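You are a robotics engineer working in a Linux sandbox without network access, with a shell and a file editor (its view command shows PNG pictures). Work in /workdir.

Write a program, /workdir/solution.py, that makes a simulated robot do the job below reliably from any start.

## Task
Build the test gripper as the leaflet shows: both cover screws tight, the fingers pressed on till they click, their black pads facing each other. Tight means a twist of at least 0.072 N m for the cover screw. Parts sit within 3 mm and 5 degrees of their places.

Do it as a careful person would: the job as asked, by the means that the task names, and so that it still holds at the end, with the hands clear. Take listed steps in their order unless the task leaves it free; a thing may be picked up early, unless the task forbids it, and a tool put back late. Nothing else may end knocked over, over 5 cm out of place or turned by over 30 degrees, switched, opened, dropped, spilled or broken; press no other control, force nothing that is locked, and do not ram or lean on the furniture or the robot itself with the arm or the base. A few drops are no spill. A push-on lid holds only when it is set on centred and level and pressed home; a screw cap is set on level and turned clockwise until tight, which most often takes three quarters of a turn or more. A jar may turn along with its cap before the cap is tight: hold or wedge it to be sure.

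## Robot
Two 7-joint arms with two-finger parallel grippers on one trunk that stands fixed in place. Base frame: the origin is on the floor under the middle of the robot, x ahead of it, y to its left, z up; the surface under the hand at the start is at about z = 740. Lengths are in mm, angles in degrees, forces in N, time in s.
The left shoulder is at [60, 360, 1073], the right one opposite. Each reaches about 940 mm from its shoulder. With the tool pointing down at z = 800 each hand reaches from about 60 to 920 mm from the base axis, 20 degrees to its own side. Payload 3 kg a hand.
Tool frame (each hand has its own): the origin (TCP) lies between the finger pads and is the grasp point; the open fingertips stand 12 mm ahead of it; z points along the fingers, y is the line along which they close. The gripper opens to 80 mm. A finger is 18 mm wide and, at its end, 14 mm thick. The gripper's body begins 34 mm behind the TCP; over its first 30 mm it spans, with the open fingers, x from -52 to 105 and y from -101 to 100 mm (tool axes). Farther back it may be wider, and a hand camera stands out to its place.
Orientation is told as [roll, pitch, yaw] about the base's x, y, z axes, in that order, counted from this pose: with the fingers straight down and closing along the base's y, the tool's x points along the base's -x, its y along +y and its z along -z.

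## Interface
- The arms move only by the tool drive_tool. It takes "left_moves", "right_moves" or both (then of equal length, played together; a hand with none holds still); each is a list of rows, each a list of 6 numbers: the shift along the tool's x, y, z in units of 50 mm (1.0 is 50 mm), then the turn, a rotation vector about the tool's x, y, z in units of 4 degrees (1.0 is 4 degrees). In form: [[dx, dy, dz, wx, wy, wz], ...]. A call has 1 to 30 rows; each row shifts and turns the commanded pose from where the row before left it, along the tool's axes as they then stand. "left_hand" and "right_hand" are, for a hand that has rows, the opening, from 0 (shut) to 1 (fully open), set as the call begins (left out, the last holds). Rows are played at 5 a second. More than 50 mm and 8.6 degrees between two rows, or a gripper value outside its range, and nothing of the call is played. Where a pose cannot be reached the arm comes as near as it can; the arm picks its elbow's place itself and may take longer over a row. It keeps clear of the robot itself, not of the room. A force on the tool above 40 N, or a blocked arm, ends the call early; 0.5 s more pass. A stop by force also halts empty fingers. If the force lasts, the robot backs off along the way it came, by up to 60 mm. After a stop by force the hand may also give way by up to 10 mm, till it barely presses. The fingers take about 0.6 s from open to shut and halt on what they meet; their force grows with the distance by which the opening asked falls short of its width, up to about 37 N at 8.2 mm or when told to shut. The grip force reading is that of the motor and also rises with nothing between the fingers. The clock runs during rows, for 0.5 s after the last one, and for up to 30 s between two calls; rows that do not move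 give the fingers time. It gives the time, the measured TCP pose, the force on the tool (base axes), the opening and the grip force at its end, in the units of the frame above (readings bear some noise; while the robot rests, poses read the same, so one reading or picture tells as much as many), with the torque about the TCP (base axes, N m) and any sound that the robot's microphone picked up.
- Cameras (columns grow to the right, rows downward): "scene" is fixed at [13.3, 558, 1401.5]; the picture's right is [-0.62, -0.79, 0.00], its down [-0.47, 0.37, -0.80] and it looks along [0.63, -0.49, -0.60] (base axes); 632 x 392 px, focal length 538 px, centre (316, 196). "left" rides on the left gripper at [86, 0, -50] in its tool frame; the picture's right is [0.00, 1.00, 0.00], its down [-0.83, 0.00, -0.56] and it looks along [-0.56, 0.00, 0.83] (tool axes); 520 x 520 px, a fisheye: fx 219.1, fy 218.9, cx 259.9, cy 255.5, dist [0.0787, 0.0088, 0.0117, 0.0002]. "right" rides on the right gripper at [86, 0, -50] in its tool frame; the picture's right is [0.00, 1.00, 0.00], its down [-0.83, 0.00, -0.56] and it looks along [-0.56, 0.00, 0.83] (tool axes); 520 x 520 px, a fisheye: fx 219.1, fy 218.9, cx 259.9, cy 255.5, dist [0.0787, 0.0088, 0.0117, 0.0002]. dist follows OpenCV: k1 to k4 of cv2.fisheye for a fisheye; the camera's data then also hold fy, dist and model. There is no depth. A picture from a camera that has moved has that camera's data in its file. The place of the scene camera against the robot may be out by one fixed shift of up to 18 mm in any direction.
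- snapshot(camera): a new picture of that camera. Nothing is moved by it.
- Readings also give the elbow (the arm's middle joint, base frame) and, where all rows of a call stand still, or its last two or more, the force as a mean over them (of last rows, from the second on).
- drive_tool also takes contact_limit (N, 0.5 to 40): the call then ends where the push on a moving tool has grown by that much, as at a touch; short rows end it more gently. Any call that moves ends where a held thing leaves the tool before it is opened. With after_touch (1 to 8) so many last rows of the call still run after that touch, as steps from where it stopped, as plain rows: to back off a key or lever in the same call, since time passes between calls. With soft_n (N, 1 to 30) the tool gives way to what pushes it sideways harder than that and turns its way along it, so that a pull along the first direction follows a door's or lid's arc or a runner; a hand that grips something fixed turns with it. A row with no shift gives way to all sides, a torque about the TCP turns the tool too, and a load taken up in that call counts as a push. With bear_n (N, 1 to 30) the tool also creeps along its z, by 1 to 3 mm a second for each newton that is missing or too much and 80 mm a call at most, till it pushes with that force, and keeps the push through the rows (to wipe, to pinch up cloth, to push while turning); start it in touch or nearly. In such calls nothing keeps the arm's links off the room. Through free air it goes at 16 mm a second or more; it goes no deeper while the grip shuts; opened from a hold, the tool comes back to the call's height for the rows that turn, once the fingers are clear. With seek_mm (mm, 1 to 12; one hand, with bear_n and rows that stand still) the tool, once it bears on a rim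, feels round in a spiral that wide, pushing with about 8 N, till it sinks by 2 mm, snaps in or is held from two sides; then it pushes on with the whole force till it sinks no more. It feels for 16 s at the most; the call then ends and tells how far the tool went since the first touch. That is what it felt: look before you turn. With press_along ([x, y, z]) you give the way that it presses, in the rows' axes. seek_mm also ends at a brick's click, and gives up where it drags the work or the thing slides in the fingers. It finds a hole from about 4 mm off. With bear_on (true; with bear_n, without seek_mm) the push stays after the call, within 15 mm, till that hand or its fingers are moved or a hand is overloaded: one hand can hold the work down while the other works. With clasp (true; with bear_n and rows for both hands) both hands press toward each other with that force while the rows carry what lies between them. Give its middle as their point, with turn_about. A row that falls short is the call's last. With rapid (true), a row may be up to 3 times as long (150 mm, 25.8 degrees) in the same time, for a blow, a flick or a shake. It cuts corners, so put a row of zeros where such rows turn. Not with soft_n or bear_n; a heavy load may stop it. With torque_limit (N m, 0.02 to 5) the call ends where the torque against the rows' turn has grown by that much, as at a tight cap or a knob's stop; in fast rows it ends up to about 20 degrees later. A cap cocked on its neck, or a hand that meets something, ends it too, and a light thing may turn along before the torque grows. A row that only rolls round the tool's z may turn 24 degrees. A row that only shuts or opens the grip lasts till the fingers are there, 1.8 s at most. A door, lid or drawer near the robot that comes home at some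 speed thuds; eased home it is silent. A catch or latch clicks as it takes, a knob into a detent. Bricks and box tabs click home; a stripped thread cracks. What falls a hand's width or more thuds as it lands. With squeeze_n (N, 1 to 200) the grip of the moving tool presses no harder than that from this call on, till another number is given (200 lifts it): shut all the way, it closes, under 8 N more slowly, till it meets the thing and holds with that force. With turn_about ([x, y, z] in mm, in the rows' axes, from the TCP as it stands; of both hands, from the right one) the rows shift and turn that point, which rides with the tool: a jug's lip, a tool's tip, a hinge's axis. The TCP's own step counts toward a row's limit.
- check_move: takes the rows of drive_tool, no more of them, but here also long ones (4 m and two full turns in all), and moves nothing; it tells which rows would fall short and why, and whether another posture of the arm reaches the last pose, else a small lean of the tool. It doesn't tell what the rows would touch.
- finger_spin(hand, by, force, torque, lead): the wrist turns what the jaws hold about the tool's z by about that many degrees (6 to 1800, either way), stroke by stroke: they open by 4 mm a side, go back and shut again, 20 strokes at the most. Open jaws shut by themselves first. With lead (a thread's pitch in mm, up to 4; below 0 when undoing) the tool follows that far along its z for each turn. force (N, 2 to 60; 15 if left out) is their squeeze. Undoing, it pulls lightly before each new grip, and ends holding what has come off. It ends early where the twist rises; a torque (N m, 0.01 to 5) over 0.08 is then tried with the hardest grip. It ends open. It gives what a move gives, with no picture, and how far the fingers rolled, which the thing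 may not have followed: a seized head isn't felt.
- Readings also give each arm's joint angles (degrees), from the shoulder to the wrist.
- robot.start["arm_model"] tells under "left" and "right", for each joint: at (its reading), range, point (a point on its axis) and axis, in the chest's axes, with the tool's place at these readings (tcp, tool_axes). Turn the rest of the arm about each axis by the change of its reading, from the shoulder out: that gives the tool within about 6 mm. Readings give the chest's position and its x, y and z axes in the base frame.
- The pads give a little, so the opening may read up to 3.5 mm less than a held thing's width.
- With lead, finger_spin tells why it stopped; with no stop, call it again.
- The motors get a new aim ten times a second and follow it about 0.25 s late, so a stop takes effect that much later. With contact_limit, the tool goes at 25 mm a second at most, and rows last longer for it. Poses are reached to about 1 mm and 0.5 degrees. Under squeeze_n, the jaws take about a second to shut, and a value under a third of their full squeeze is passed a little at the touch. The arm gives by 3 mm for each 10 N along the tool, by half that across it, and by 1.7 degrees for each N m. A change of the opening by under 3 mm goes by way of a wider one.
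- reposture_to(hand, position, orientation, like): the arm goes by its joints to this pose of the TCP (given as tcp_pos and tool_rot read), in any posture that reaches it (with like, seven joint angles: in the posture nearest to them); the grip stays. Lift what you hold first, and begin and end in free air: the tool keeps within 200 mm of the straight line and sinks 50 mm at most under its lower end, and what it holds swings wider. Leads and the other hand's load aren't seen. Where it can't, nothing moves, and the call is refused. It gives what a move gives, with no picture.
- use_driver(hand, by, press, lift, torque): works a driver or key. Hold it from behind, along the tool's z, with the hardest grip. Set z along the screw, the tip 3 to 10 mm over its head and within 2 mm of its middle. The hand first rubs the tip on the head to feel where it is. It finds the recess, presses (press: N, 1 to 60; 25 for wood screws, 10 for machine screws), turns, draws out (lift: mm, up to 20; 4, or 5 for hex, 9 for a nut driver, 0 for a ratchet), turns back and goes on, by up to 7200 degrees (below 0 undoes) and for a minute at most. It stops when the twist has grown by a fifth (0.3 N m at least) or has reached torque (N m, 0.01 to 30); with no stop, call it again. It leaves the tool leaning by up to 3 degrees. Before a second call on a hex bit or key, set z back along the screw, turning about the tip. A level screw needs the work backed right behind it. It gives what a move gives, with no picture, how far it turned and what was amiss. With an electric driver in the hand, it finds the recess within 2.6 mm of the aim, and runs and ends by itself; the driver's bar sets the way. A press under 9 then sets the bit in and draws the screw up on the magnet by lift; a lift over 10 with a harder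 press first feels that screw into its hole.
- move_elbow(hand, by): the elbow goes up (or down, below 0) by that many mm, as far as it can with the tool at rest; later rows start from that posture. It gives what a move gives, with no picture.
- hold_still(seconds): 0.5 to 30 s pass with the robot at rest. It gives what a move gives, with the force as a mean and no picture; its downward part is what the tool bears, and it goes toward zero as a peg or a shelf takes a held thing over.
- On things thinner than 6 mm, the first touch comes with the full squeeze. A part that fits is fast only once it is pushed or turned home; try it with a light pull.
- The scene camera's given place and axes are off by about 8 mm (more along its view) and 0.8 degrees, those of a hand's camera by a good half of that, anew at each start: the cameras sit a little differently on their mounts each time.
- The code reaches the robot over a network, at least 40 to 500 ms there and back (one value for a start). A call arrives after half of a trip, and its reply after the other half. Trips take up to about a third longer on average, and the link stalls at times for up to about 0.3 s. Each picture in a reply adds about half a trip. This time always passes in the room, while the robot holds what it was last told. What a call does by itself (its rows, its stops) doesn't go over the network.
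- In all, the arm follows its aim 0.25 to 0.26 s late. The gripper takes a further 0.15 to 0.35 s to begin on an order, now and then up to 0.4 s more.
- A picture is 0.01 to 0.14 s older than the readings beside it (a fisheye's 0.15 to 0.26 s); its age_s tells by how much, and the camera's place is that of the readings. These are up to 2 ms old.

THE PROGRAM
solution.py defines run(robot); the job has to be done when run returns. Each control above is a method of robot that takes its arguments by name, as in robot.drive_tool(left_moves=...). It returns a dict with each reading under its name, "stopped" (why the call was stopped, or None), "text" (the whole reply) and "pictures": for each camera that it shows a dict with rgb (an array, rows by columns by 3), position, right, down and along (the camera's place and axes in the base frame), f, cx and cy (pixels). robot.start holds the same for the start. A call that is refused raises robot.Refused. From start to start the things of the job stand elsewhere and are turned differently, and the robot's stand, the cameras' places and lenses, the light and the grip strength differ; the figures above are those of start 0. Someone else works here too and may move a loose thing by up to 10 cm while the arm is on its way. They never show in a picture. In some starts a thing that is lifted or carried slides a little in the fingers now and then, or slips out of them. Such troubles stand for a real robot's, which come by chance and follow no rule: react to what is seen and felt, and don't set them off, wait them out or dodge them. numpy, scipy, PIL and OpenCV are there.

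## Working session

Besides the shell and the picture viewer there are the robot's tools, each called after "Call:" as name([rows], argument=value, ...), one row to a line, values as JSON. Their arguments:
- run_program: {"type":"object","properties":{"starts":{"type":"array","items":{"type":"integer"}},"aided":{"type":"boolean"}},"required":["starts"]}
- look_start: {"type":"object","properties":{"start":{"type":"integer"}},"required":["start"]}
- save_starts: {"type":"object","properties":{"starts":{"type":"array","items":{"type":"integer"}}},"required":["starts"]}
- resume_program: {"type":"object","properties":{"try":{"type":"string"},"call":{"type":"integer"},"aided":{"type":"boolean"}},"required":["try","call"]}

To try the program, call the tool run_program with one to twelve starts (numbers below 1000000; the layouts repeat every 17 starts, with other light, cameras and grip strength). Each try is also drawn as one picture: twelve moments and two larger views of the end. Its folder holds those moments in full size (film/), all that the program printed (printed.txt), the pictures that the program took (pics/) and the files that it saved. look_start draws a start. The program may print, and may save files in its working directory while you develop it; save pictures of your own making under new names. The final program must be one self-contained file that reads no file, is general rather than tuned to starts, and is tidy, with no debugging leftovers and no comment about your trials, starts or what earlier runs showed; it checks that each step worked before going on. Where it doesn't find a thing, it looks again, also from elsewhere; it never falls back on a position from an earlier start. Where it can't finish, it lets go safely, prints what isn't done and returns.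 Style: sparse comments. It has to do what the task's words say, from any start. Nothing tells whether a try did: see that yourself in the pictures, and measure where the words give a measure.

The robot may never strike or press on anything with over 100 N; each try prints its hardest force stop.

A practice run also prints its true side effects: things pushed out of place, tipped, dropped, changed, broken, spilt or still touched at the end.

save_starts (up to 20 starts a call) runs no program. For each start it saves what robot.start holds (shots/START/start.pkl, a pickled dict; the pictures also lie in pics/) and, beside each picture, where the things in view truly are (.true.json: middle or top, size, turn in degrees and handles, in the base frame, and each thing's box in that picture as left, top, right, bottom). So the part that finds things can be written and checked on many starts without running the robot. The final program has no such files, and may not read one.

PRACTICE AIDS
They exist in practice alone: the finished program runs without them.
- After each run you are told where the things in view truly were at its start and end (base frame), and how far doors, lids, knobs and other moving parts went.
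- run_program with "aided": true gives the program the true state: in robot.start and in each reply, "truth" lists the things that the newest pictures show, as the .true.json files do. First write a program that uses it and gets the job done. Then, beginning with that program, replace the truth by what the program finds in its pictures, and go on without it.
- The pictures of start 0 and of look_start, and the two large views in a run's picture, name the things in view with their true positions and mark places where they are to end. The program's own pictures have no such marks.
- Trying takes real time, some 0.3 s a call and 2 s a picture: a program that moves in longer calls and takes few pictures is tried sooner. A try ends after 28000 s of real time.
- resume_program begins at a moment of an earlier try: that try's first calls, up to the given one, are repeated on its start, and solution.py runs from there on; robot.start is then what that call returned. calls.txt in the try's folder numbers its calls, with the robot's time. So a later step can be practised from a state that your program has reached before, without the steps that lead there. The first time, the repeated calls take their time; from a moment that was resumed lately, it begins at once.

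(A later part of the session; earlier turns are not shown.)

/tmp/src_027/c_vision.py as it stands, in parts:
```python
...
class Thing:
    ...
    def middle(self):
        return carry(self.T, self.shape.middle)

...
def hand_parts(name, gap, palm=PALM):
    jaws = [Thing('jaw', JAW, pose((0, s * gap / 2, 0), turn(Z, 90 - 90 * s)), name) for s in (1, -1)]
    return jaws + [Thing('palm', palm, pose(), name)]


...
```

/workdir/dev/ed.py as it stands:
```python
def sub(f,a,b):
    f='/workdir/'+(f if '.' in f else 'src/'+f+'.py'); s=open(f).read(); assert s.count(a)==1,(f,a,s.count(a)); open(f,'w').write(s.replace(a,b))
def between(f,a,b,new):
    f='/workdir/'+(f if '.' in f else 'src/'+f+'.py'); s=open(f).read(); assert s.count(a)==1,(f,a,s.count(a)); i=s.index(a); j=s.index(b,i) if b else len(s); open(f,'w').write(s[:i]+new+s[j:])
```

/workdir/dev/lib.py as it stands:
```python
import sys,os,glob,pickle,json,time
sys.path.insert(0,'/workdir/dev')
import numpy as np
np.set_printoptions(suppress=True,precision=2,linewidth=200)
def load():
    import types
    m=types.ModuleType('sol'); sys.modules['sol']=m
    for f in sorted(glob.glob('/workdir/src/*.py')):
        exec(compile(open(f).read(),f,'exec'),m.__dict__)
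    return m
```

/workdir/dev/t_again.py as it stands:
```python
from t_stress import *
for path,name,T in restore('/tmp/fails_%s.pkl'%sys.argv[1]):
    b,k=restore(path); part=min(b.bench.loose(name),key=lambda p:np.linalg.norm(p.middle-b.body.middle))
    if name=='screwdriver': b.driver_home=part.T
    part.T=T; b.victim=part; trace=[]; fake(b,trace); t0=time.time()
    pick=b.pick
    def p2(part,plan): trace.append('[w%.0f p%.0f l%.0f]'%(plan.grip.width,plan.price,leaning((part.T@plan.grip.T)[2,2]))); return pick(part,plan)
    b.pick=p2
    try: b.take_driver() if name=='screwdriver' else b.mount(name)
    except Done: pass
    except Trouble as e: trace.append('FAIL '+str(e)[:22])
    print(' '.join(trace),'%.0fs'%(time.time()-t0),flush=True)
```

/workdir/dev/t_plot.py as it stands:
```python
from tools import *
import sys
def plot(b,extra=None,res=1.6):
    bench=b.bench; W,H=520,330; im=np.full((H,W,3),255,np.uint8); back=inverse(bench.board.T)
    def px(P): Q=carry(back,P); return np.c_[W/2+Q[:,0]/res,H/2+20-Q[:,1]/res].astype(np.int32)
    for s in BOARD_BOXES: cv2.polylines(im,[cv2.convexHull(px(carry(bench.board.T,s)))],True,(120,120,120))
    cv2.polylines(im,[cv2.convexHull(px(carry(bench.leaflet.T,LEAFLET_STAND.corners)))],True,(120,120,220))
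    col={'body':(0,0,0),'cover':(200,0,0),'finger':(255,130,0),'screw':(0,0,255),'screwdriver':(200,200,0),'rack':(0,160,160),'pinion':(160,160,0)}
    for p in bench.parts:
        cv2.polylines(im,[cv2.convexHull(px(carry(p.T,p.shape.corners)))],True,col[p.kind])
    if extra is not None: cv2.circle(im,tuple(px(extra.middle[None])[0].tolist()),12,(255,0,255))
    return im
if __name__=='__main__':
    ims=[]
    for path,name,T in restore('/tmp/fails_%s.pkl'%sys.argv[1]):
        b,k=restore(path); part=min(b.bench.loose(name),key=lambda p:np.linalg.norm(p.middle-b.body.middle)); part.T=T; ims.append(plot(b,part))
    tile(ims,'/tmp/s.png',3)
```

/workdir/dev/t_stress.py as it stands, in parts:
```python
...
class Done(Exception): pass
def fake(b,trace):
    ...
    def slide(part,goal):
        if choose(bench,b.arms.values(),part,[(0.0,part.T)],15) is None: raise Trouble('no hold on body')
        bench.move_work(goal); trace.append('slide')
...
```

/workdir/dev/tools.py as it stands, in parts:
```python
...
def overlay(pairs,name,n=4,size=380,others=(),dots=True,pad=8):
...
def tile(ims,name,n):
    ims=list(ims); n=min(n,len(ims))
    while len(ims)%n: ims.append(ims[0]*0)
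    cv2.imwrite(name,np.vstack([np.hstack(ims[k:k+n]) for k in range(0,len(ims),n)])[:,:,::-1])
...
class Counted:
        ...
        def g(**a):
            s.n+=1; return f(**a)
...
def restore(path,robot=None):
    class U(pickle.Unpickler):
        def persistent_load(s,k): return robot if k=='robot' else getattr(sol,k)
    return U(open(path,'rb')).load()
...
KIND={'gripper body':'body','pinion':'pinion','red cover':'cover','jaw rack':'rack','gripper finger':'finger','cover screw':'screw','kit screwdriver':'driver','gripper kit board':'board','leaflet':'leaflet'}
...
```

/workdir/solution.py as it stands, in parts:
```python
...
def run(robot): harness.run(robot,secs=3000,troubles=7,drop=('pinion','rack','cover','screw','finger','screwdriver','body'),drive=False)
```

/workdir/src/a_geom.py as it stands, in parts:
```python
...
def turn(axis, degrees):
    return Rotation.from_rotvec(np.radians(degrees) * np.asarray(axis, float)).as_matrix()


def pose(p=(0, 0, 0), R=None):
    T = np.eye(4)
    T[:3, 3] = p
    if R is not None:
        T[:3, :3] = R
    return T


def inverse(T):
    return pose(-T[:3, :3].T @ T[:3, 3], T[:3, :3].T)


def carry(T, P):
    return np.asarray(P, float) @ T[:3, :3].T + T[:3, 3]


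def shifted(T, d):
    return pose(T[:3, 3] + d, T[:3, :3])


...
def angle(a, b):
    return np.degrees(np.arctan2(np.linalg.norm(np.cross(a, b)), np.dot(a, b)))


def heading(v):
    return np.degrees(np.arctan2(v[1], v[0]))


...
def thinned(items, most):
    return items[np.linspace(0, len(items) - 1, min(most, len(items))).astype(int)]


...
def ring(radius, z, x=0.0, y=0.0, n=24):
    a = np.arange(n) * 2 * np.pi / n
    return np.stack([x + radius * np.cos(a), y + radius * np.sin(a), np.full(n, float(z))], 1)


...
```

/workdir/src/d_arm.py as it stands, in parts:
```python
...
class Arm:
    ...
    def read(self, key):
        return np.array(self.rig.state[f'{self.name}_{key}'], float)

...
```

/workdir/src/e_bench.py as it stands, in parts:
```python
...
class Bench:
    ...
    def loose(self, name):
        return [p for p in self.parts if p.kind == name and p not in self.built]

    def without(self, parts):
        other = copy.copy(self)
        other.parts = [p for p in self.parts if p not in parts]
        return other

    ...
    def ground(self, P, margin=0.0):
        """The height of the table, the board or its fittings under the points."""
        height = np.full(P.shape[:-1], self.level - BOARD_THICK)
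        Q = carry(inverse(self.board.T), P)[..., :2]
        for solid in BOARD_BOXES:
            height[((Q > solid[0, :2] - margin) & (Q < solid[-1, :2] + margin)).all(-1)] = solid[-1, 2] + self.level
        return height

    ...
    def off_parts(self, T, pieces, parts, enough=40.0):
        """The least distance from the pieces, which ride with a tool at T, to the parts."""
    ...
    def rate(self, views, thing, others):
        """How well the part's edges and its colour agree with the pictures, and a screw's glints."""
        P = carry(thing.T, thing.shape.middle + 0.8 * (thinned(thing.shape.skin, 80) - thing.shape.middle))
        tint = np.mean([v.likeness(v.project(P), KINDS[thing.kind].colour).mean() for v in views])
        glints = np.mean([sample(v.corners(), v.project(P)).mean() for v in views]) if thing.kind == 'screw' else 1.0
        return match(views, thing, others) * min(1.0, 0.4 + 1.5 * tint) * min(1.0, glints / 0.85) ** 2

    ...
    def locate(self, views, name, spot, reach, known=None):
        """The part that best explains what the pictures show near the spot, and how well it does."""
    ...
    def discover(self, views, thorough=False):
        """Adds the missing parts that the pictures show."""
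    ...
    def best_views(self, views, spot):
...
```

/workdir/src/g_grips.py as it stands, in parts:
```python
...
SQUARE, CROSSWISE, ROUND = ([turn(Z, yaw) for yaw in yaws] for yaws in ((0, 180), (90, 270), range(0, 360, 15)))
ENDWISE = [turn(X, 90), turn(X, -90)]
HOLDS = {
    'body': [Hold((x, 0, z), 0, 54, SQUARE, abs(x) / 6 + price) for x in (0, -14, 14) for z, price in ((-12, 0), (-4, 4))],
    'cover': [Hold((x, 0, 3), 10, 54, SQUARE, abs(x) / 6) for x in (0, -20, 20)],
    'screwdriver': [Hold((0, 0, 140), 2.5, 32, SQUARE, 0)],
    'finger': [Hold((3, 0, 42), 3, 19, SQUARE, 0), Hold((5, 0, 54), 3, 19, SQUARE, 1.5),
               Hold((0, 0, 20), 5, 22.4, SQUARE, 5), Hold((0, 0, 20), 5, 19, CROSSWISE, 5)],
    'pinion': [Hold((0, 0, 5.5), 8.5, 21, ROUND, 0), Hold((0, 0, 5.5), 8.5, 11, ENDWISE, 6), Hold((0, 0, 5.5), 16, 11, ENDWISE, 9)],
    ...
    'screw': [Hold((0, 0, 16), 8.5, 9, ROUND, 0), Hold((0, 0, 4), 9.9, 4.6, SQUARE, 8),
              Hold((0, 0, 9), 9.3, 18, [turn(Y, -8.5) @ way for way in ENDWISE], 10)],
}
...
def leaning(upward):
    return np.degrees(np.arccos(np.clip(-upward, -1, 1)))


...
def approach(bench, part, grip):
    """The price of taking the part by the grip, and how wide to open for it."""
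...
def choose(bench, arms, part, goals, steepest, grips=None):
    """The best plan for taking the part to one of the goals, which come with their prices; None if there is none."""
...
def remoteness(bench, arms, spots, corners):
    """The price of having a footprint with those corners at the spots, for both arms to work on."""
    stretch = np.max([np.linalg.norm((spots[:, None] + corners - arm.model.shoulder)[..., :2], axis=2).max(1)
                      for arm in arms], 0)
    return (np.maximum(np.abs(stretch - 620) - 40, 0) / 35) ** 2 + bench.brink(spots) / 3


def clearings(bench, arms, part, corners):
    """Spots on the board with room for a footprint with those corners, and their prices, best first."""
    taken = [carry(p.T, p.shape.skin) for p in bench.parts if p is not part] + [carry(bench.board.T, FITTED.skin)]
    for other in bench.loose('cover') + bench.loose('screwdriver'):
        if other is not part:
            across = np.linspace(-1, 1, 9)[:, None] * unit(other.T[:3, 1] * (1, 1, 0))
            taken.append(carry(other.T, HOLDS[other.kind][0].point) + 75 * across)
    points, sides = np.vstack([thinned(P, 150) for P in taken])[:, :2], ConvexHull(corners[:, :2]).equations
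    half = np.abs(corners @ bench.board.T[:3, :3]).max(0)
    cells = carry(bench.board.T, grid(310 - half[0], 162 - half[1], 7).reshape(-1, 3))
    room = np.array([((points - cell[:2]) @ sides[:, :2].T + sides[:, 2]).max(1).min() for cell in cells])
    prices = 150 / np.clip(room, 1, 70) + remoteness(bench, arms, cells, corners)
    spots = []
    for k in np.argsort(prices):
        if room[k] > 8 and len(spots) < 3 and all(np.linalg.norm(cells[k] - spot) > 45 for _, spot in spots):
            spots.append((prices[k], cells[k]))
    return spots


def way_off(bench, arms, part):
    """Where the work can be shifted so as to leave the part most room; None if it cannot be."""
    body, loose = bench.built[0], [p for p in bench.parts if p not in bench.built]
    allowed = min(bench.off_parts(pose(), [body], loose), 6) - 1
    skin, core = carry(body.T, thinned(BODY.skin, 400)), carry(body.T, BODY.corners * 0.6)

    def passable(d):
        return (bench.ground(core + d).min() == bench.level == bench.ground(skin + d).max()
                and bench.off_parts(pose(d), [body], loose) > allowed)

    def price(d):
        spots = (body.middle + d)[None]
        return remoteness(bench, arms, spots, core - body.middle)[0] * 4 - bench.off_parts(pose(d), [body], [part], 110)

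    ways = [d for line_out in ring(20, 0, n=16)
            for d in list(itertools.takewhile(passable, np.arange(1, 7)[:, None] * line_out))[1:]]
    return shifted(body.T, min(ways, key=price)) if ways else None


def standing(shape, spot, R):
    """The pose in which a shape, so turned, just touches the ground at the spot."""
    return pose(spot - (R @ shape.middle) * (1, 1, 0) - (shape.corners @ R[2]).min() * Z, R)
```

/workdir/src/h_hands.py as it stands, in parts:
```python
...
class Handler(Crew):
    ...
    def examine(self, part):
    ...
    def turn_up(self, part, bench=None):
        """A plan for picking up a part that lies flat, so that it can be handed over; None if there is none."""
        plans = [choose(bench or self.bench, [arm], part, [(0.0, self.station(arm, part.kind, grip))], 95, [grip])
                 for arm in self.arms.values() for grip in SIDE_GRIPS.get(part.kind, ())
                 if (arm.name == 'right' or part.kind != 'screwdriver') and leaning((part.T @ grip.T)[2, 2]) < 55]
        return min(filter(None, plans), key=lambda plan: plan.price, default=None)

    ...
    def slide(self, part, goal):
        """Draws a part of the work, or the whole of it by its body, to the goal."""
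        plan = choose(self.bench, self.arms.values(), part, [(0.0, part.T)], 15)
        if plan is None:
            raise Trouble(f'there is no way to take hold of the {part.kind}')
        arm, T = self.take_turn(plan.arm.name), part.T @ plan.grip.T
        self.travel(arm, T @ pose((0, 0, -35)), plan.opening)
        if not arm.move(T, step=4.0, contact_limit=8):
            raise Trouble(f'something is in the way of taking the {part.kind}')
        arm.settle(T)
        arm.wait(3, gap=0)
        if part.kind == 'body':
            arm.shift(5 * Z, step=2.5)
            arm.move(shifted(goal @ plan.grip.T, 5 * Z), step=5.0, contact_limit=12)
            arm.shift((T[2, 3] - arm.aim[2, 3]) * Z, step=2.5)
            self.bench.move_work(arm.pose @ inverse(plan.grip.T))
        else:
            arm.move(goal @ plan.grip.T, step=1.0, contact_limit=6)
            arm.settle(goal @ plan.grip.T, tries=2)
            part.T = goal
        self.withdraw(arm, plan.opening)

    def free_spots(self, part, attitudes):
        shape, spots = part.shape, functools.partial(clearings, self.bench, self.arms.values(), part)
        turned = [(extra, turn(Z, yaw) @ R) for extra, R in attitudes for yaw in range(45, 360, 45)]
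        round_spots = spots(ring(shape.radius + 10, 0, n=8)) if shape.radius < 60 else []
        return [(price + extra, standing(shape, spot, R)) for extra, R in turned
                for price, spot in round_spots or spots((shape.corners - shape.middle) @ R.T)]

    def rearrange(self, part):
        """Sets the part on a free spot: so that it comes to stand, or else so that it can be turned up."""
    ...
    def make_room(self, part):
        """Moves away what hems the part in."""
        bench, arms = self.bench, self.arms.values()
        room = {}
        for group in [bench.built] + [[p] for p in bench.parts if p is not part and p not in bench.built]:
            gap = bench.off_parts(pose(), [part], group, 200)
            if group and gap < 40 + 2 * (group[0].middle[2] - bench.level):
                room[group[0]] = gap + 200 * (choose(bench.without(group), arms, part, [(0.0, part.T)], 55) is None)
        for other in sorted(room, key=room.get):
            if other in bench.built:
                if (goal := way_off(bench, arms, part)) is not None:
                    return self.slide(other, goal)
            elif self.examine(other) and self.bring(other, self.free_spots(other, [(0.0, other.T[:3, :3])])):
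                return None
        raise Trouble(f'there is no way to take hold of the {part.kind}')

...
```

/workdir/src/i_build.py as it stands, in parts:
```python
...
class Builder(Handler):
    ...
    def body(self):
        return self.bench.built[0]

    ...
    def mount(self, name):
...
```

```bash
cd /workdir/dev; cat > /tmp/e.py <<'E'
from ed import *
sub('g_grips','''              Hold((0, 0, 9), 9.3, 18, [turn(Y, -8.5) @ way for way in ENDWISE], 10)],''','''              Hold((0, 0, 9), 9.3, 18, [turn(Y, -8.5) @ way for way in ENDWISE], 10), Hold((0, 0, 9), 9.3, 19, ASKEW, 20)],''')
sub('g_grips','''ENDWISE = [turn(X, 90), turn(X, -90)]
''','''ENDWISE = [turn(X, 90), turn(X, -90)]
ASKEW = [turn(Y, -8.5) @ turn(X, a) for a in range(0, 360, 30) if a % 90]
''')
sub('g_grips','''Hold((0, 0, 20), 5, 19, CROSSWISE, 5)],''','''Hold((0, 0, 20), 5, 19, CROSSWISE, 5),
               Hold((5, 0, 33), 3, 66, ENDWISE, 10)],''')
sub('g_grips','''abs(x) / 6 + price) for x in (0, -14, 14) for z, price in ((-12, 0), (-4, 4))],''','''abs(x) / 4 + price)
             for x in (0, -14, 14, -50, 50) for z, price in ((-12, 0), (-4, 4))],''')
sub('h_hands','''part, [(0.0, part.T)], 15)
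''','''part, [(0.0, part.T)], 50 if part.kind == 'body' else 15)
''')
sub('dev/t_stress.py','[(0.0,part.T)],15)','[(0.0,part.T)],50)')
E
PYTHONPATH=.:$PYTHONPATH python /tmp/e.py
cat > /tmp/t.py <<'E'
from t_stress import *
path,name,T=restore('/tmp/fails_screw.pkl')[0]
b,k=restore(path); part=min(b.bench.loose(name),key=lambda p:np.linalg.norm(p.middle-b.body.middle))
part.T=T; b.victim=part; trace=[]; fake(b,trace)
b.rearrange(part); print(trace)
bench=b.bench.without([part])
for price,T in b.free_spots(part,[(0.0,part.T[:3,:3])]):
    t=Thing(part.kind,part.shape,T); print('%.1f'%price,carry(inverse(bench.board.T),T[:3,3]).round(),T[:3,3].round(),round(heading(T[:3,2])),bool(b.turn_up(t,bench)),[approach(bench,t,g)[0] for g in SIDE_GRIPS['screw']], [round(leaning((T@g.T)[2,2])) for g in SIDE_GRIPS['screw']][0])
E
export OMP_NUM_THREADS=1 OPENBLAS_NUM_THREADS=1; (PYTHONPATH=.:$PYTHONPATH python /tmp/t.py > /tmp/o3 2>&1; timeout 500 python -u t_again.py screw > /tmp/o1 2>&1 &  timeout 500 python -u t_again.py finger > /tmp/o2 2>&1; wait); cut -c1-520 /tmp/o3 /tmp/o1 /tmp/o2
```

```text
['move finger']
6.4 [-106.  -56.    2.] [589.  77. 753.] 40 False [inf, inf, inf, inf] 0
7.5 [  69. -147.    2.] [498. -98. 753.] 40 True [inf, np.float64(3.0151708476682337), np.float64(3.0151708476682053), np.float64(3.0151708476682053)] 0
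7.8 [-78. -14.   2.] [631.  49. 753.] 40 False [inf, inf, inf, inf] 0
6.4 [-103.  -50.    2.] [595.  74. 753.] 85 False [inf, inf, inf, inf] 0
7.5 [  72. -141.    2.] [ 504. -102.  753.] 85 True [inf, np.float64(3.671214035419773), np.float64(3.5045473687530873), np.float64(3.3378807020864016)] 0
7.8 [-75.  -8.   2.] [637.  46. 753.] 85 False [inf, inf, inf, inf] 0
6.4 [-105.  -43.    2.] [601.  76. 753.] 130 False [inf, inf, inf, inf] 0
7.5 [  70. -134.    2.] [ 510. -100.  753.] 130 False [inf, inf, inf, inf] 0
7.8 [-77.  -1.   2.] [643.  48. 753.] 130 False [inf, inf, inf, inf] 0
6.4 [-111.  -40.    2.] [604.  82. 753.] 175 False [inf, inf, inf, inf] 0
7.5 [  64. -131.    2.] [514. -94. 753.] 175 False [inf, inf, inf, inf] 0
7.8 [-83.   2.   2.] [646.  54. 753.] 175 False [inf, inf, inf, inf] 0
6.4 [-118.  -42.    2.] [602.  88. 753.] -140 False [inf, inf, inf, inf] 0
7.5 [  57. -133.    2.] [512. -87. 753.] -140 False [inf, inf, inf, inf] 0
7.8 [-90.  -0.   2.] [644.  60. 753.] -140 True [inf, 0.0, 0.0, 0.0] 0
6.4 [-121.  -48.    2.] [596.  91. 753.] -95 False [inf, inf, inf, inf] 0
7.5 [  54. -139.    2.] [506. -84. 753.] -95 False [inf, inf, inf, inf] 0
7.8 [-93.  -6.   2.] [638.  63. 753.] -95 True [inf, np.float64(0.5160333725042392), np.float64(0.5151384372282202), np.float64(0.5151384372282202)] 0
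6.4 [-119.  -55.    2.] [590.  89. 753.] -50 False [inf, inf, inf, inf] 0
7.5 [  56. -146.    2.] [499. -86. 753.] -50 False [inf, inf, inf, inf] 0
7.8 [-91. -13.   2.] [632.  61. 753.] -50 False [inf, inf, inf, inf] 0
[w19 p11 l0] move finger [w18 p60 l0] move screw [w19 p43 l0] move screw [w5 p17 l0] over 11s
[w18 p23 l0] move screw [w5 p15 l0] over 4s
[w5 p22 l1] move screw [w5 p17 l0] over 3s
[w18 p25 l0] move screw [w5 p16 l0] over 3s
slide [w19 p4 l0] move finger FAIL there is no way to tak 13s
slide [w18 p33 l0] move screw [w5 p18 l0] over 10s
[w9 p60 l41] move screw [w19 p71 l0] move screw [w19 p65 l0] move screw [w19 p67 l0] move screw [w19 p65 l0] move screw [w19 p67 l0] move screw FAIL the screw cannot be br 19s
[w19 p37 l0] move screw [w5 p15 l0] over 4s
slide [w18 p28 l0] move screw [w5 p16 l0] over 9s
FAIL there is no way to tak 4s
[w66 p23 l0] move finger [w19 p20 l0] over 2s
[w66 p38 l20] move finger [w19 p19 l0] over 2s
[w66 p33 l10] move finger [w22 p16 l0] over 3s
[w66 p28 l10] move finger [w19 p16 l0] over 2s
[w66 p27 l0] move finger [w22 p16 l0] over 3s
[w66 p29 l0] move finger [w22 p16 l0] over 3s
[w66 p29 l10] move finger [w22 p17 l0] over 3s
[w66 p30 l10] move finger [w19 p16 l0] over 2s
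[w66 p36 l10] move finger [w19 p16 l0] over 2s
[w66 p28 l0] move finger [w19 p17 l0] over 2s
[w66 p30 l10] move finger [w19 p16 l0] over 2s
```

```bash
cd /workdir/dev; cat > /tmp/e.py <<'E'
from ed import *
sub('g_grips','''        if room[k] > 8 and len(spots) < 3 and all(np.linalg.norm(cells[k] - spot) > 45 for _, spot in spots):''','''        if room[k] > 8 and len(spots) < most and all(np.linalg.norm(cells[k] - spot) > 15 * most for _, spot in spots):''')
sub('g_grips','def clearings(bench, arms, part, corners):','def clearings(bench, arms, part, corners, most=3):')
sub('h_hands','spots(ring(shape.radius + 10, 0, n=8)) if','spots(ring(shape.radius + 10, 0, n=8), 5) if')
E
PYTHONPATH=.:$PYTHONPATH python /tmp/e.py
export OMP_NUM_THREADS=1 OPENBLAS_NUM_THREADS=1; ( (timeout 500 python -u t_again.py screw; timeout 400 python -u t_stress.py screw 30 5) > /tmp/o1 2>&1 &  (timeout 200 python -u t_stress.py pinion 40;  timeout 170 python -u t_stress.py screwdriver 30; timeout 170 python -u t_stress.py cover 30) > /tmp/o2 2>&1; wait); cut -c1-420 /tmp/o1 /tmp/o2
```

```text
[w19 p11 l0] move finger [w18 p61 l0] move screw [w19 p46 l0] move screw [w5 p16 l0] over 16s
[w18 p23 l0] move screw [w5 p15 l0] over 5s
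[w5 p22 l1] move screw [w5 p17 l0] over 5s
[w18 p26 l0] move screw [w5 p16 l0] over 5s
slide [w19 p4 l0] move finger FAIL there is no way to tak 18s
slide [w18 p33 l0] move screw [w5 p16 l0] over 12s
[w9 p38 l41] move screw [w5 p17 l0] over 4s
[w19 p37 l0] move screw [w5 p18 l0] over 5s
slide [w18 p28 l0] move screw [w5 p18 l0] over 11s
FAIL there is no way to tak 5s
028_start26/ rest 1 at [ -21. -149.  -42.] ['FAIL there is no way to tak']
{'over': 9, 'move screw over': 13, 'slide move screw over': 4, 'move finger move screw over': 2, 'slide over': 1, 'FAIL there is no way to tak': 1} 158 s
031_start44/ rest 1 at [-66.  37. -35.] ['move screwdriver', 'move screwdriver', 'move screwdriver', 'move screwdriver', 'move screwdriver', 'move screwdriver', 'FAIL the pinion cannot be b']
031_start49/ rest 0 at [-12.  62. -41.] ['slide', 'slide', 'move finger', 'in']
{'slide over': 4, 'move screwdriver over': 13, 'over': 10, 'slide move screwdriver over': 3} 28 s
028_start30/ rest 0 at [ 84.  67. -53.] ['slide', 'move finger', 'FAIL there is no way to tak']
028_start26/ rest 0 at [ -15. -116.  -43.] ['slide', 'FAIL there is no way to tak']
031_start50/ rest 0 at [-64. 102. -43.] ['move screw', 'move finger', 'slide', 'in']
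031_start44/ rest 0 at [-16. -97. -43.] ['slide', 'slide', 'slide', 'slide', 'slide', 'slide', 'FAIL the cover cannot be br']
{'slide in': 8, 'in': 17, 'slide move finger FAIL there is no way to tak': 1, 'slide FAIL there is no way to tak': 1, 'slide slide in': 1, 'move screw move finger slide in': 1, 'slide slide slide slide slide slide FAIL the cover cannot be br': 1} 93 s
```

```bash
cd /workdir/dev; export OMP_NUM_THREADS=1 OPENBLAS_NUM_THREADS=1; cat > /tmp/t.py <<'E'
from t_stress import *
from t_plot import plot
ims=[]
for path,name,T in restore('/tmp/fails_cover.pkl')+restore('/tmp/fails_pinion.pkl')[:1]+restore('/tmp/fails_screw.pkl'):
    b,k=restore(path); part=min(b.bench.loose(name),key=lambda p:np.linalg.norm(p.middle-b.body.middle))
    part.T=T; b.victim=part; trace=[]; fake(b,trace); ims.append(plot(b,part))
    try: b.mount(name)
    except Done: pass
    except Trouble as e: trace.append('FAIL '+str(e)[:22])
    ims.append(plot(b,part)); print(trace)
tile(ims,'/tmp/s.png',4)
E
PYTHONPATH=.:$PYTHONPATH python /tmp/t.py
```

```text
Traceback (most recent call last):
  File "/tmp/t.py", line 4, in <module>
    for path,name,T in restore('/tmp/fails_cover.pkl')+restore('/tmp/fails_pinion.pkl')[:1]+restore('/tmp/fails_screw.pkl'):
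                                                       ~~~~~~~^^^^^^^^^^^^^^^^^^^^^^^^^
  File "/workdir/dev/tools.py", line 60, in restore
    return U(open(path,'rb')).load()
             ~~~~^^^^^^^^^^^
FileNotFoundError: [Errno 2] No such file or directory: '/tmp/fails_pinion.pkl'
```

View /tmp/s.png

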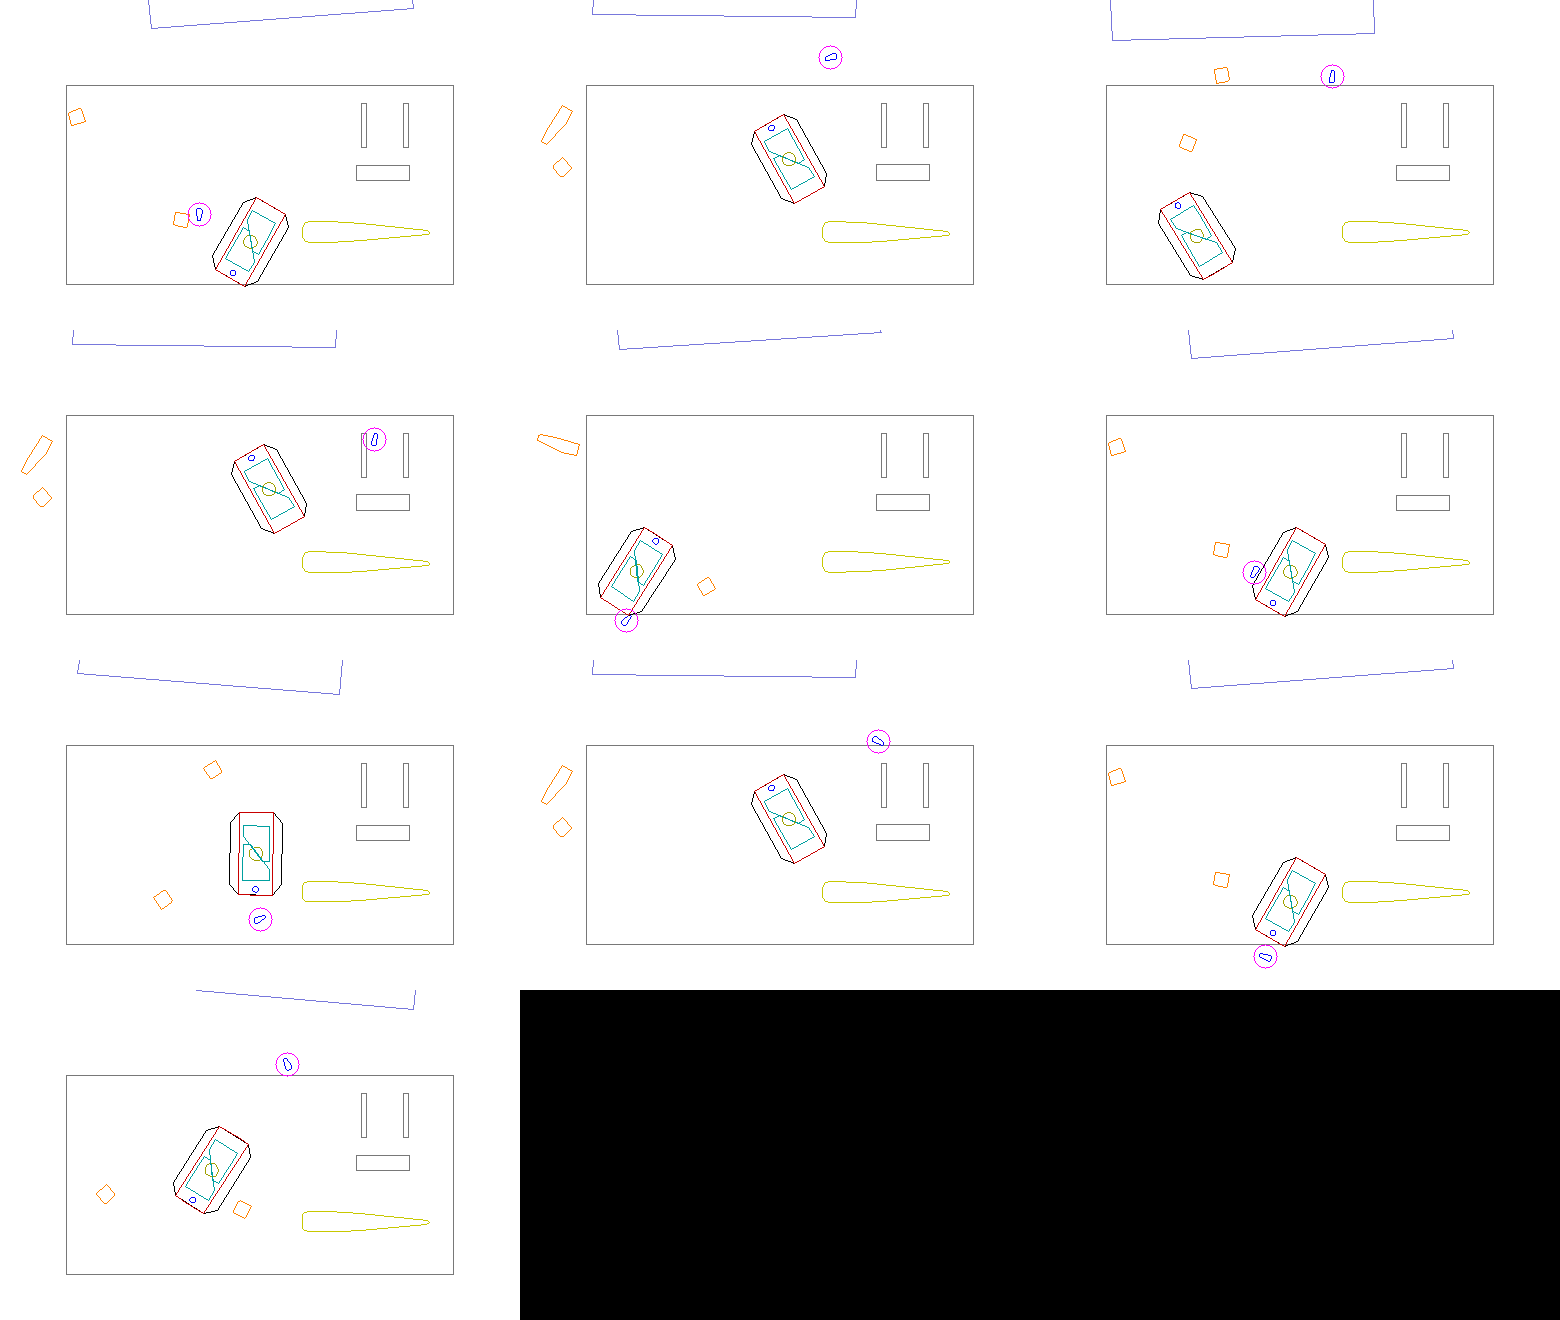

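```bash
cd /workdir/dev; export OMP_NUM_THREADS=1 OPENBLAS_NUM_THREADS=1; sed -i "s/+restore('\/tmp\/fails_pinion.pkl')\[:1\]//" /tmp/t.py; PYTHONPATH=.:$PYTHONPATH python /tmp/t.py &
timeout 400 python -u -c "
import cProfile,pstats,sys
sys.argv=['t_stress.py','pinion','14']
cProfile.run(open('t_stress.py').read(),'/tmp/prof')
pstats.Stats('/tmp/prof').sort_stats('cumtime').print_stats(16)
" 2>&1 | cut -c1-200 | grep -v nix | tail -28; wait; python -c "
import cv2; m=cv2.imread('/tmp/s.png'); cv2.imwrite('/tmp/s.png',cv2.resize(m,None,fx=.7,fy=.7,interpolation=cv2.INTER_AREA))"
```

```text
['slide', 'move finger', 'FAIL there is no way to tak']
['slide', 'FAIL there is no way to tak']
['move screw', 'move finger', 'slide', 'in']
['slide', 'slide', 'slide', 'slide', 'slide', 'slide', 'FAIL the cover cannot be br']
['FAIL there is no way to tak']
031_start49/ rest 0 at [-12.  62. -41.] ['slide', 'slide', 'move finger', 'in']
{'in': 7, 'slide move pinion in': 1, 'move pinion in': 3, 'move finger in': 1, 'move screwdriver move screwdriver move screwdriver move screwdriver move screwdriver move screwdriver FAIL the pinion ca
Wed Dec 23 06:48:32 2026    /tmp/prof

         56684306 function calls (56435719 primitive calls) in 124.761 seconds

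   Ordered by: cumulative time
   List reduced from 2387 to 16 due to restriction <16>

   ncalls  tottime  percall  cumtime  percall filename:lineno(function)
    410/1    0.004    0.000  124.775  124.775 {built-in method builtins.exec}
       14    0.003    0.000  124.074    8.862 <string>:24(trial)
       14    0.002    0.000  124.032    8.859 /workdir/src/i_build.py:94(mount)
       81    0.556    0.007  105.954    1.308 /workdir/src/g_grips.py:88(choose)
       15    0.002    0.000   90.920    6.061 /workdir/src/h_hands.py:240(rearrange)
    72105    0.136    0.000   79.631    0.001 /workdir/src/g_grips.py:68(crowding)
    33332    0.124    0.000   77.646    0.002 /workdir/src/g_grips.py:78(approach)
395833/163683    0.162    0.000   74.981    0.000 {built-in method builtins.min}
    99996    0.057    0.000   73.144    0.001 /workdir/src/g_grips.py:84(<genexpr>)
   113690    2.104    0.000   57.655    0.001 /workdir/src/e_bench.py:112(off_parts)
       11    0.001    0.000   51.115    4.647 /workdir/src/h_hands.py:254(make_room)
   944378   11.010    0.000   49.581    0.000 /workdir/src/a_geom.py:162(distance)
       23    0.008    0.000   33.822    1.471 /workdir/src/h_hands.py:205(bring)
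  2672577   30.161    0.000   30.161    0.000 {method 'reduce' of 'numpy.ufunc' objects}
   944390   25.802    0.000   25.802    0.000 {method 'reduceat' of 'numpy.ufunc' objects}
    99402    0.256    0.000   20.640    0.000 /workdir/src/e_bench.py:108(off_ground)
```

View /tmp/s.png

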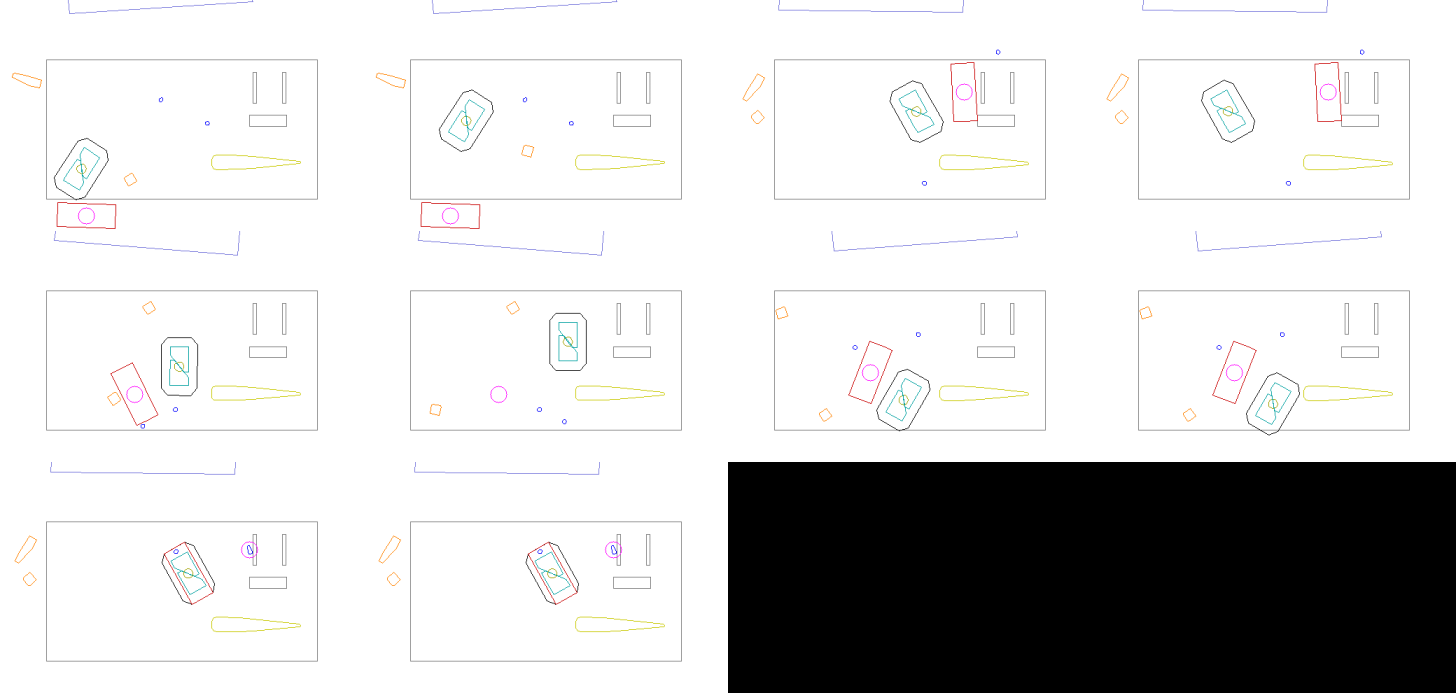

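```bash
cd /workdir/dev; cat > /tmp/e.py <<'E'
from ed import *
between('g_grips','def way_off(','def standing(','''def way_off(bench, arms, part, plan):
    """Where the work can be shifted so as to leave room for the part and the plan; None if it cannot be."""
    body, loose = bench.built[0], [p for p in bench.parts if p not in bench.built]
    hand = [Thing(p.kind, p.shape, part.T @ plan.grip.T @ p.T) for p in hand_parts(None, plan.opening)] if plan else []
    allowed = min(bench.off_parts(pose(), [body], loose), 6) - 1
    skin, core = carry(body.T, thinned(BODY.skin, 400)), carry(body.T, BODY.corners * 0.6)
    footing = min((bench.ground(core) == bench.level).mean(), 0.9)

    def passable(d):
        return ((bench.ground(core + d) == bench.level).mean() >= footing and bench.ground(skin + d).max() == bench.level
                and bench.off_parts(pose(d), [body], loose) > allowed)

    def price(d):
        return (4 * remoteness(bench, arms, (body.middle + d)[None], core - body.middle)[0]
                - bench.off_parts(pose(d), [body], [part], 110) - 10 * max(bench.off_parts(pose(d), bench.built, hand, 14), 0))

    ways = [d for line_out in ring(20, 0, n=24)
            for d in list(itertools.takewhile(passable, np.arange(1, 9)[:, None] * line_out))[1:]]
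    return shifted(body.T, min(ways, key=price)) if ways else None


''')
between('h_hands','''        room = {}
''','''            elif self.examine(other)''','''        room, plans = {}, {}
        for group in [bench.built] + [[p] for p in bench.parts if p is not part and p not in bench.built]:
            gap = bench.off_parts(pose(), [part], group, 200)
            if group and gap < 40 + 2 * (group[0].middle[2] - bench.level):
                plans[group[0]] = choose(bench.without(group), arms, part, [(0.0, part.T)], 55)
                room[group[0]] = gap + 200 * (plans[group[0]] is None)
        for other in sorted(room, key=room.get):
            if other in bench.built:
                if (goal := way_off(bench, arms, part, plans[other])) is not None:
                    return self.slide(other, goal)
''')
sub('g_grips','abs(x) / 6) for x in (0, -20, 20)],','abs(x) / 5) for x in (0, -20, 20, -52, 52)],')
E
PYTHONPATH=.:$PYTHONPATH python /tmp/e.py
export OMP_NUM_THREADS=1 OPENBLAS_NUM_THREADS=1; ( (timeout 500 python -u t_again.py cover; timeout 400 python -u t_stress.py cover 40 3) > /tmp/o1 2>&1 &  (timeout 200 python -u t_again.py pinion;  timeout 400 python -u t_stress.py pinion 30 4) > /tmp/o2 2>&1; wait); cut -c1-420 /tmp/o1 /tmp/o2
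```

```text
slide [w19 p5 l0] move finger FAIL there is no way to tak 9s
[w54 p16 l0] in 0s
slide [w54 p14 l0] in 8s
slide slide [w54 p3 l0] in 12s
028_start26/ rest 0 at [ -22. -113.  -43.] ['slide', 'FAIL there is no way to tak']
{'slide in': 7, 'in': 31, 'slide FAIL there is no way to tak': 1, 'move finger in': 1} 64 s
slide [w21 p27 l10] move pinion [w21 p4 l0] in 8s
slide [w19 p11 l0] move finger [w21 p5 l0] in 26s
{'move pinion in': 7, 'in': 19, 'move pinion move pinion in': 3, 'slide move pinion in': 1} 78 s
```

```bash
cd /workdir/dev; export OMP_NUM_THREADS=1 OPENBLAS_NUM_THREADS=1; cat t_find.py | head -30; ls ../runs/031_start41/d ../runs/031_start40/d; cat > /tmp/t.py <<'E'
from tools import *
import sys
for f in sys.argv[1:]:
    b,views,truth=restore(f); before=list(b.parts); t0=time.time()
    b.discover(views,thorough=True)
    print(f[-30:],len(views),'lost',set(b.lost),'n',len(before),'%.0fs'%(time.time()-t0))
    for p in b.parts:
        if p not in before:
            k='driver' if p.kind=='screwdriver' else p.kind
            ts=[t for t in truth if KIND.get(t['name'])==k]
            print('   ',p.kind,p.middle.round(1),'tilt %.0f'%angle(p.T[:3,2],Z),'rate %.2f'%b.rate(b.best_views(views,p.middle),p,b.scenery),[(t['centre'],t['tilt']) for t in ts])
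E
(PYTHONPATH=.:$PYTHONPATH timeout 550 python -u /tmp/t.py ../runs/031_start41/d/*disc.pkl > /tmp/o1 2>&1 & PYTHONPATH=.:$PYTHONPATH timeout 550 python -u /tmp/t.py ../runs/031_start40/d/*disc.pkl > /tmp/o2 2>&1; wait); cut -c1-250 /tmp/o1 /tmp/o2
```

```text
from tools import *
def compare(p,truth):
    c=carry(p.T,p.shape.middle)+(p.T[:3,2]*2.7 if p.kind=='body' else 0); k='driver' if p.kind=='screwdriver' else p.kind
    t=min((t for t in truth if KIND[t['name']]==k),key=lambda t:np.linalg.norm(c-t['centre']))
    sp=KINDS[p.kind].spins; dy=(heading(p.T[:3,0])-t['yaw']+180/sp)%(360/sp)-180/sp if sp<9 else 0
    if k=='driver': dy=(heading(-p.T[:3,2])-t['yaw']+180)%360-180
    tilt=angle(p.T[:3,2],Z); return c-t['centre'],dy,tilt,t['tilt']
if __name__=='__main__':
  for i in map(int,sys.argv[1:]):
    d=data(i); t0=time.time(); b=Bench(d['start']); vs=d['survey']; b.tune(vs); t1=time.time(); b.discover(vs)
    bt=[t for t in d['truth'] if 'board' in t['name']][0]
    print('== %d'%i,'board',(b.board.T[:3,3]-bt['centre']-[0,0,1]).round(1),'n',len(b.parts),'t %.1f %.1f'%(t1-t0,time.time()-t1))
    for p in b.parts:
        e,dy,tilt,tt=compare(p,d['truth'])
        if np.linalg.norm(e)>3.5 or (abs(dy)>6 and tt<45) or (abs(tilt-tt)>6 and p.kind!='screwdriver'): print('    ',p.kind,carry(p.T,p.shape.middle).round(),'err',e.round(1),'dyaw %.0f tilt %.0f true %s'%(dy,tilt,tt))
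    keep(f'/tmp/bench{i}',(b,[v.camera.error for v in d['start']],[v.camera.grey for v in d['start']]))
../runs/031_start40/d:
0150_loc.pkl

../runs/031_start41/d:
0151_disc.pkl
0151_loc.pkl
0161_disc.pkl
0161_loc.pkl
0205_disc.pkl
0243_disc.pkl
0300_disc.pkl
0325_disc.pkl
0339_disc.pkl
0339_loc.pkl
0384_disc.pkl
0422_disc.pkl
0486_disc.pkl
0486_loc.pkl
0511_disc.pkl
0527_disc.pkl
0527_loc.pkl
0573_disc.pkl
0611_disc.pkl
0675_disc.pkl
0675_loc.pkl
0700_disc.pkl
0716_disc.pkl
0716_loc.pkl
0762_disc.pkl
0801_disc.pkl
0865_disc.pkl
0865_loc.pkl
0890_disc.pkl
0904_disc.pkl
0904_loc.pkl
0950_disc.pkl
0989_disc.pkl
1053_disc.pkl
1053_loc.pkl
1078_disc.pkl
1094_disc.pkl
1094_loc.pkl
1140_disc.pkl
1178_disc.pkl
1242_loc.pkl
1248_disc.pkl
1248_loc.pkl
1273_disc.pkl
1287_disc.pkl
1287_loc.pkl
1333_disc.pkl
1372_disc.pkl
1436_disc.pkl
1436_loc.pkl
1461_disc.pkl
ns/031_start41/d/0151_disc.pkl 3 lost {'body', 'pinion'} n 9 30s
    pinion [458.1 -62.9 800.7] tilt 47 rate 0.53 [([459.0, -66.0, 793.0], 90)]
ns/031_start41/d/0161_disc.pkl 3 lost {'body', 'pinion'} n 9 31s
    pinion [459.8 -66.  794.2] tilt 90 rate 0.51 [([459.0, -66.0, 793.0], 90)]
ns/031_start41/d/0205_disc.pkl 12 lost {'body', 'pinion'} n 9 33s
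ns/031_start41/d/0243_disc.pkl 12 lost {'body', 'pinion'} n 9 28s
    pinion [462.1 -68.6 794.1] tilt 36 rate 0.34 [([459.0, -66.0, 793.0], 90)]
ns/031_start41/d/0300_disc.pkl 15 lost {'body', 'pinion'} n 9 31s
    pinion [455.1 -71.  797.1] tilt 81 rate 0.50 [([459.0, -66.0, 793.0], 90)]
ns/031_start41/d/0325_disc.pkl 8 lost {'body', 'pinion'} n 9 32s
    pinion [452.3 -60.6 801. ] tilt 51 rate 0.26 [([459.0, -66.0, 793.0], 90)]
ns/031_start41/d/0339_disc.pkl 3 lost {'body', 'pinion'} n 9 33s
    pinion [459.3 -69.6 789.3] tilt 0 rate 0.39 [([459.0, -66.0, 793.0], 90)]
ns/031_start41/d/0384_disc.pkl 12 lost {'body', 'pinion'} n 9 39s
ns/031_start41/d/0422_disc.pkl 12 lost {'body', 'pinion'} n 9 11s
    pinion [461.7 -68.9 794.2] tilt 37 rate 0.35 [([459.0, -66.0, 793.0], 90)]
ns/031_start41/d/0486_disc.pkl 2 lost {'body', 'pinion'} n 9 18s
    pinion [462.6 -64.1 798.1] tilt 73 rate 0.58 [([459.0, -66.0, 793.0], 90)]
ns/031_start41/d/0511_disc.pkl 8 lost {'body', 'pinion'} n 9 31s
    pinion [453.4 -61.7 799. ] tilt 53 rate 0.27 [([459.0, -66.0, 793.0], 90)]
ns/031_start41/d/0527_disc.pkl 3 lost {'body', 'pinion'} n 9 31s
    pinion [466.4 -62.4 794.1] tilt 57 rate 0.48 [([459.0, -66.0, 793.0], 90)]
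ns/031_start41/d/0573_disc.pkl 12 lost {'body', 'pinion'} n 9 35s
ns/031_start41/d/0611_disc.pkl 12 lost {'body', 'pinion'} n 9 34s
    pinion [461.9 -68.9 794. ] tilt 36 rate 0.36 [([459.0, -66.0, 793.0], 90)]
ns/031_start41/d/0675_disc.pkl 2 lost {'body', 'pinion'} n 9 25s
    pinion [455.3 -66.4 796.7] tilt 82 rate 0.56 [([459.0, -66.0, 793.0], 90)]
ns/031_start41/d/0700_disc.pkl 8 lost {'body', 'pinion'} n 9 11s
    pinion [465.  -66.8 794. ] tilt 73 rate 0.57 [([459.0, -66.0, 793.0], 90)]
ns/031_start41/d/0716_disc.pkl 3 lost {'body', 'pinion'} n 9 32s
    pinion [458.1 -64.1 800.8] tilt 45 rate 0.51 [([459.0, -66.0, 793.0], 90)]
ns/031_start41/d/0762_disc.pkl 12 lost {'body', 'pinion'} n 9 37s
ns/031_start41/d/0801_disc.pkl 12 lost {'body', 'pinion'} n 9 12s
    pinion [462.2 -68.9 794.4] tilt 36 rate 0.45 [([459.0, -66.0, 793.0], 90)]
Traceback (most recent call last):
  File "/tmp/t.py", line 4, in <module>
    b,views,truth=restore(f); before=list(b.parts); t0=time.time()
                  ~~~~~~~^^^
  File "/workdir/dev/tools.py", line 60, in restore
    return U(open(path,'rb')).load()
             ~~~~^^^^^^^^^^^
FileNotFoundError: [Errno 2] No such file or directory: '../runs/031_start40/d/*disc.pkl'
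```

```bash
cd /workdir/dev; export OMP_NUM_THREADS=1 OPENBLAS_NUM_THREADS=1; cat > /tmp/t.py <<'E'
from tools import *
import sys
pairs=[]
for f in sys.argv[1:]:
    b,views,truth=restore(f); before=list(b.parts); t0=time.time()
    b.discover(views,thorough=True)
    for p in b.parts:
        if p not in before:
            r,q=b.locate(views,p.kind,carry(p.T,KINDS[p.kind].mark),10,p)
            print(f[-14:],p.middle.round(1),'tilt %.0f'%angle(p.T[:3,2],Z),'->','%.2f'%r,q.middle.round(1),'tilt %.0f'%angle(q.T[:3,2],Z),'in body',carry(inverse(b.built[0].T),q.middle).round(1),flush=True)
            pairs+=[(v,q) for v in views]
overlay(pairs,'/tmp/s%s.png'%sys.argv[1][-12:-9],n=6,size=250,pad=14)
E
D=../runs/031_start41/d; (PYTHONPATH=.:$PYTHONPATH timeout 550 python -u /tmp/t.py $D/0151_disc.pkl $D/0161_disc.pkl $D/0339_disc.pkl > /tmp/o1 2>&1 & PYTHONPATH=.:$PYTHONPATH timeout 550 python -u /tmp/t.py $D/0486_disc.pkl $D/0527_disc.pkl $D/0716_disc.pkl > /tmp/o2 2>&1; wait); cut -c1-250 /tmp/o1 /tmp/o2; python -c "
import cv2,numpy as np; cv2.imwrite('/tmp/s.png',np.vstack([cv2.imread('/tmp/s151.png'),cv2.imread('/tmp/s486.png')]))"
```

```text
/0151_disc.pkl [458.1 -62.9 800.7] tilt 47 -> 0.47 [458.9 -65.8 794.2] tilt 90 in body [-36.4  -6.6  -1.9]
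/0161_disc.pkl [459.8 -66.  794.2] tilt 90 -> 0.49 [459.8 -66.  794.2] tilt 90 in body [-35.5  -6.2  -1.9]
/0339_disc.pkl [459.3 -69.6 789.3] tilt 0 -> 0.44 [459.2 -66.  794.4] tilt 90 in body [-36.2  -6.5  -1.6]
/0486_disc.pkl [462.6 -64.1 798.1] tilt 73 -> 0.43 [454.5 -65.6 804.7] tilt 30 in body [-40.9  -6.1   8.6]
/0527_disc.pkl [466.4 -62.4 794.1] tilt 57 -> 0.48 [459.5 -63.6 794.6] tilt 90 in body [-36.   -4.1  -1.5]
/0716_disc.pkl [458.1 -64.1 800.8] tilt 45 -> 0.44 [459.3 -66.  794.2] tilt 90 in body [-36.   -6.4  -1.8]
```

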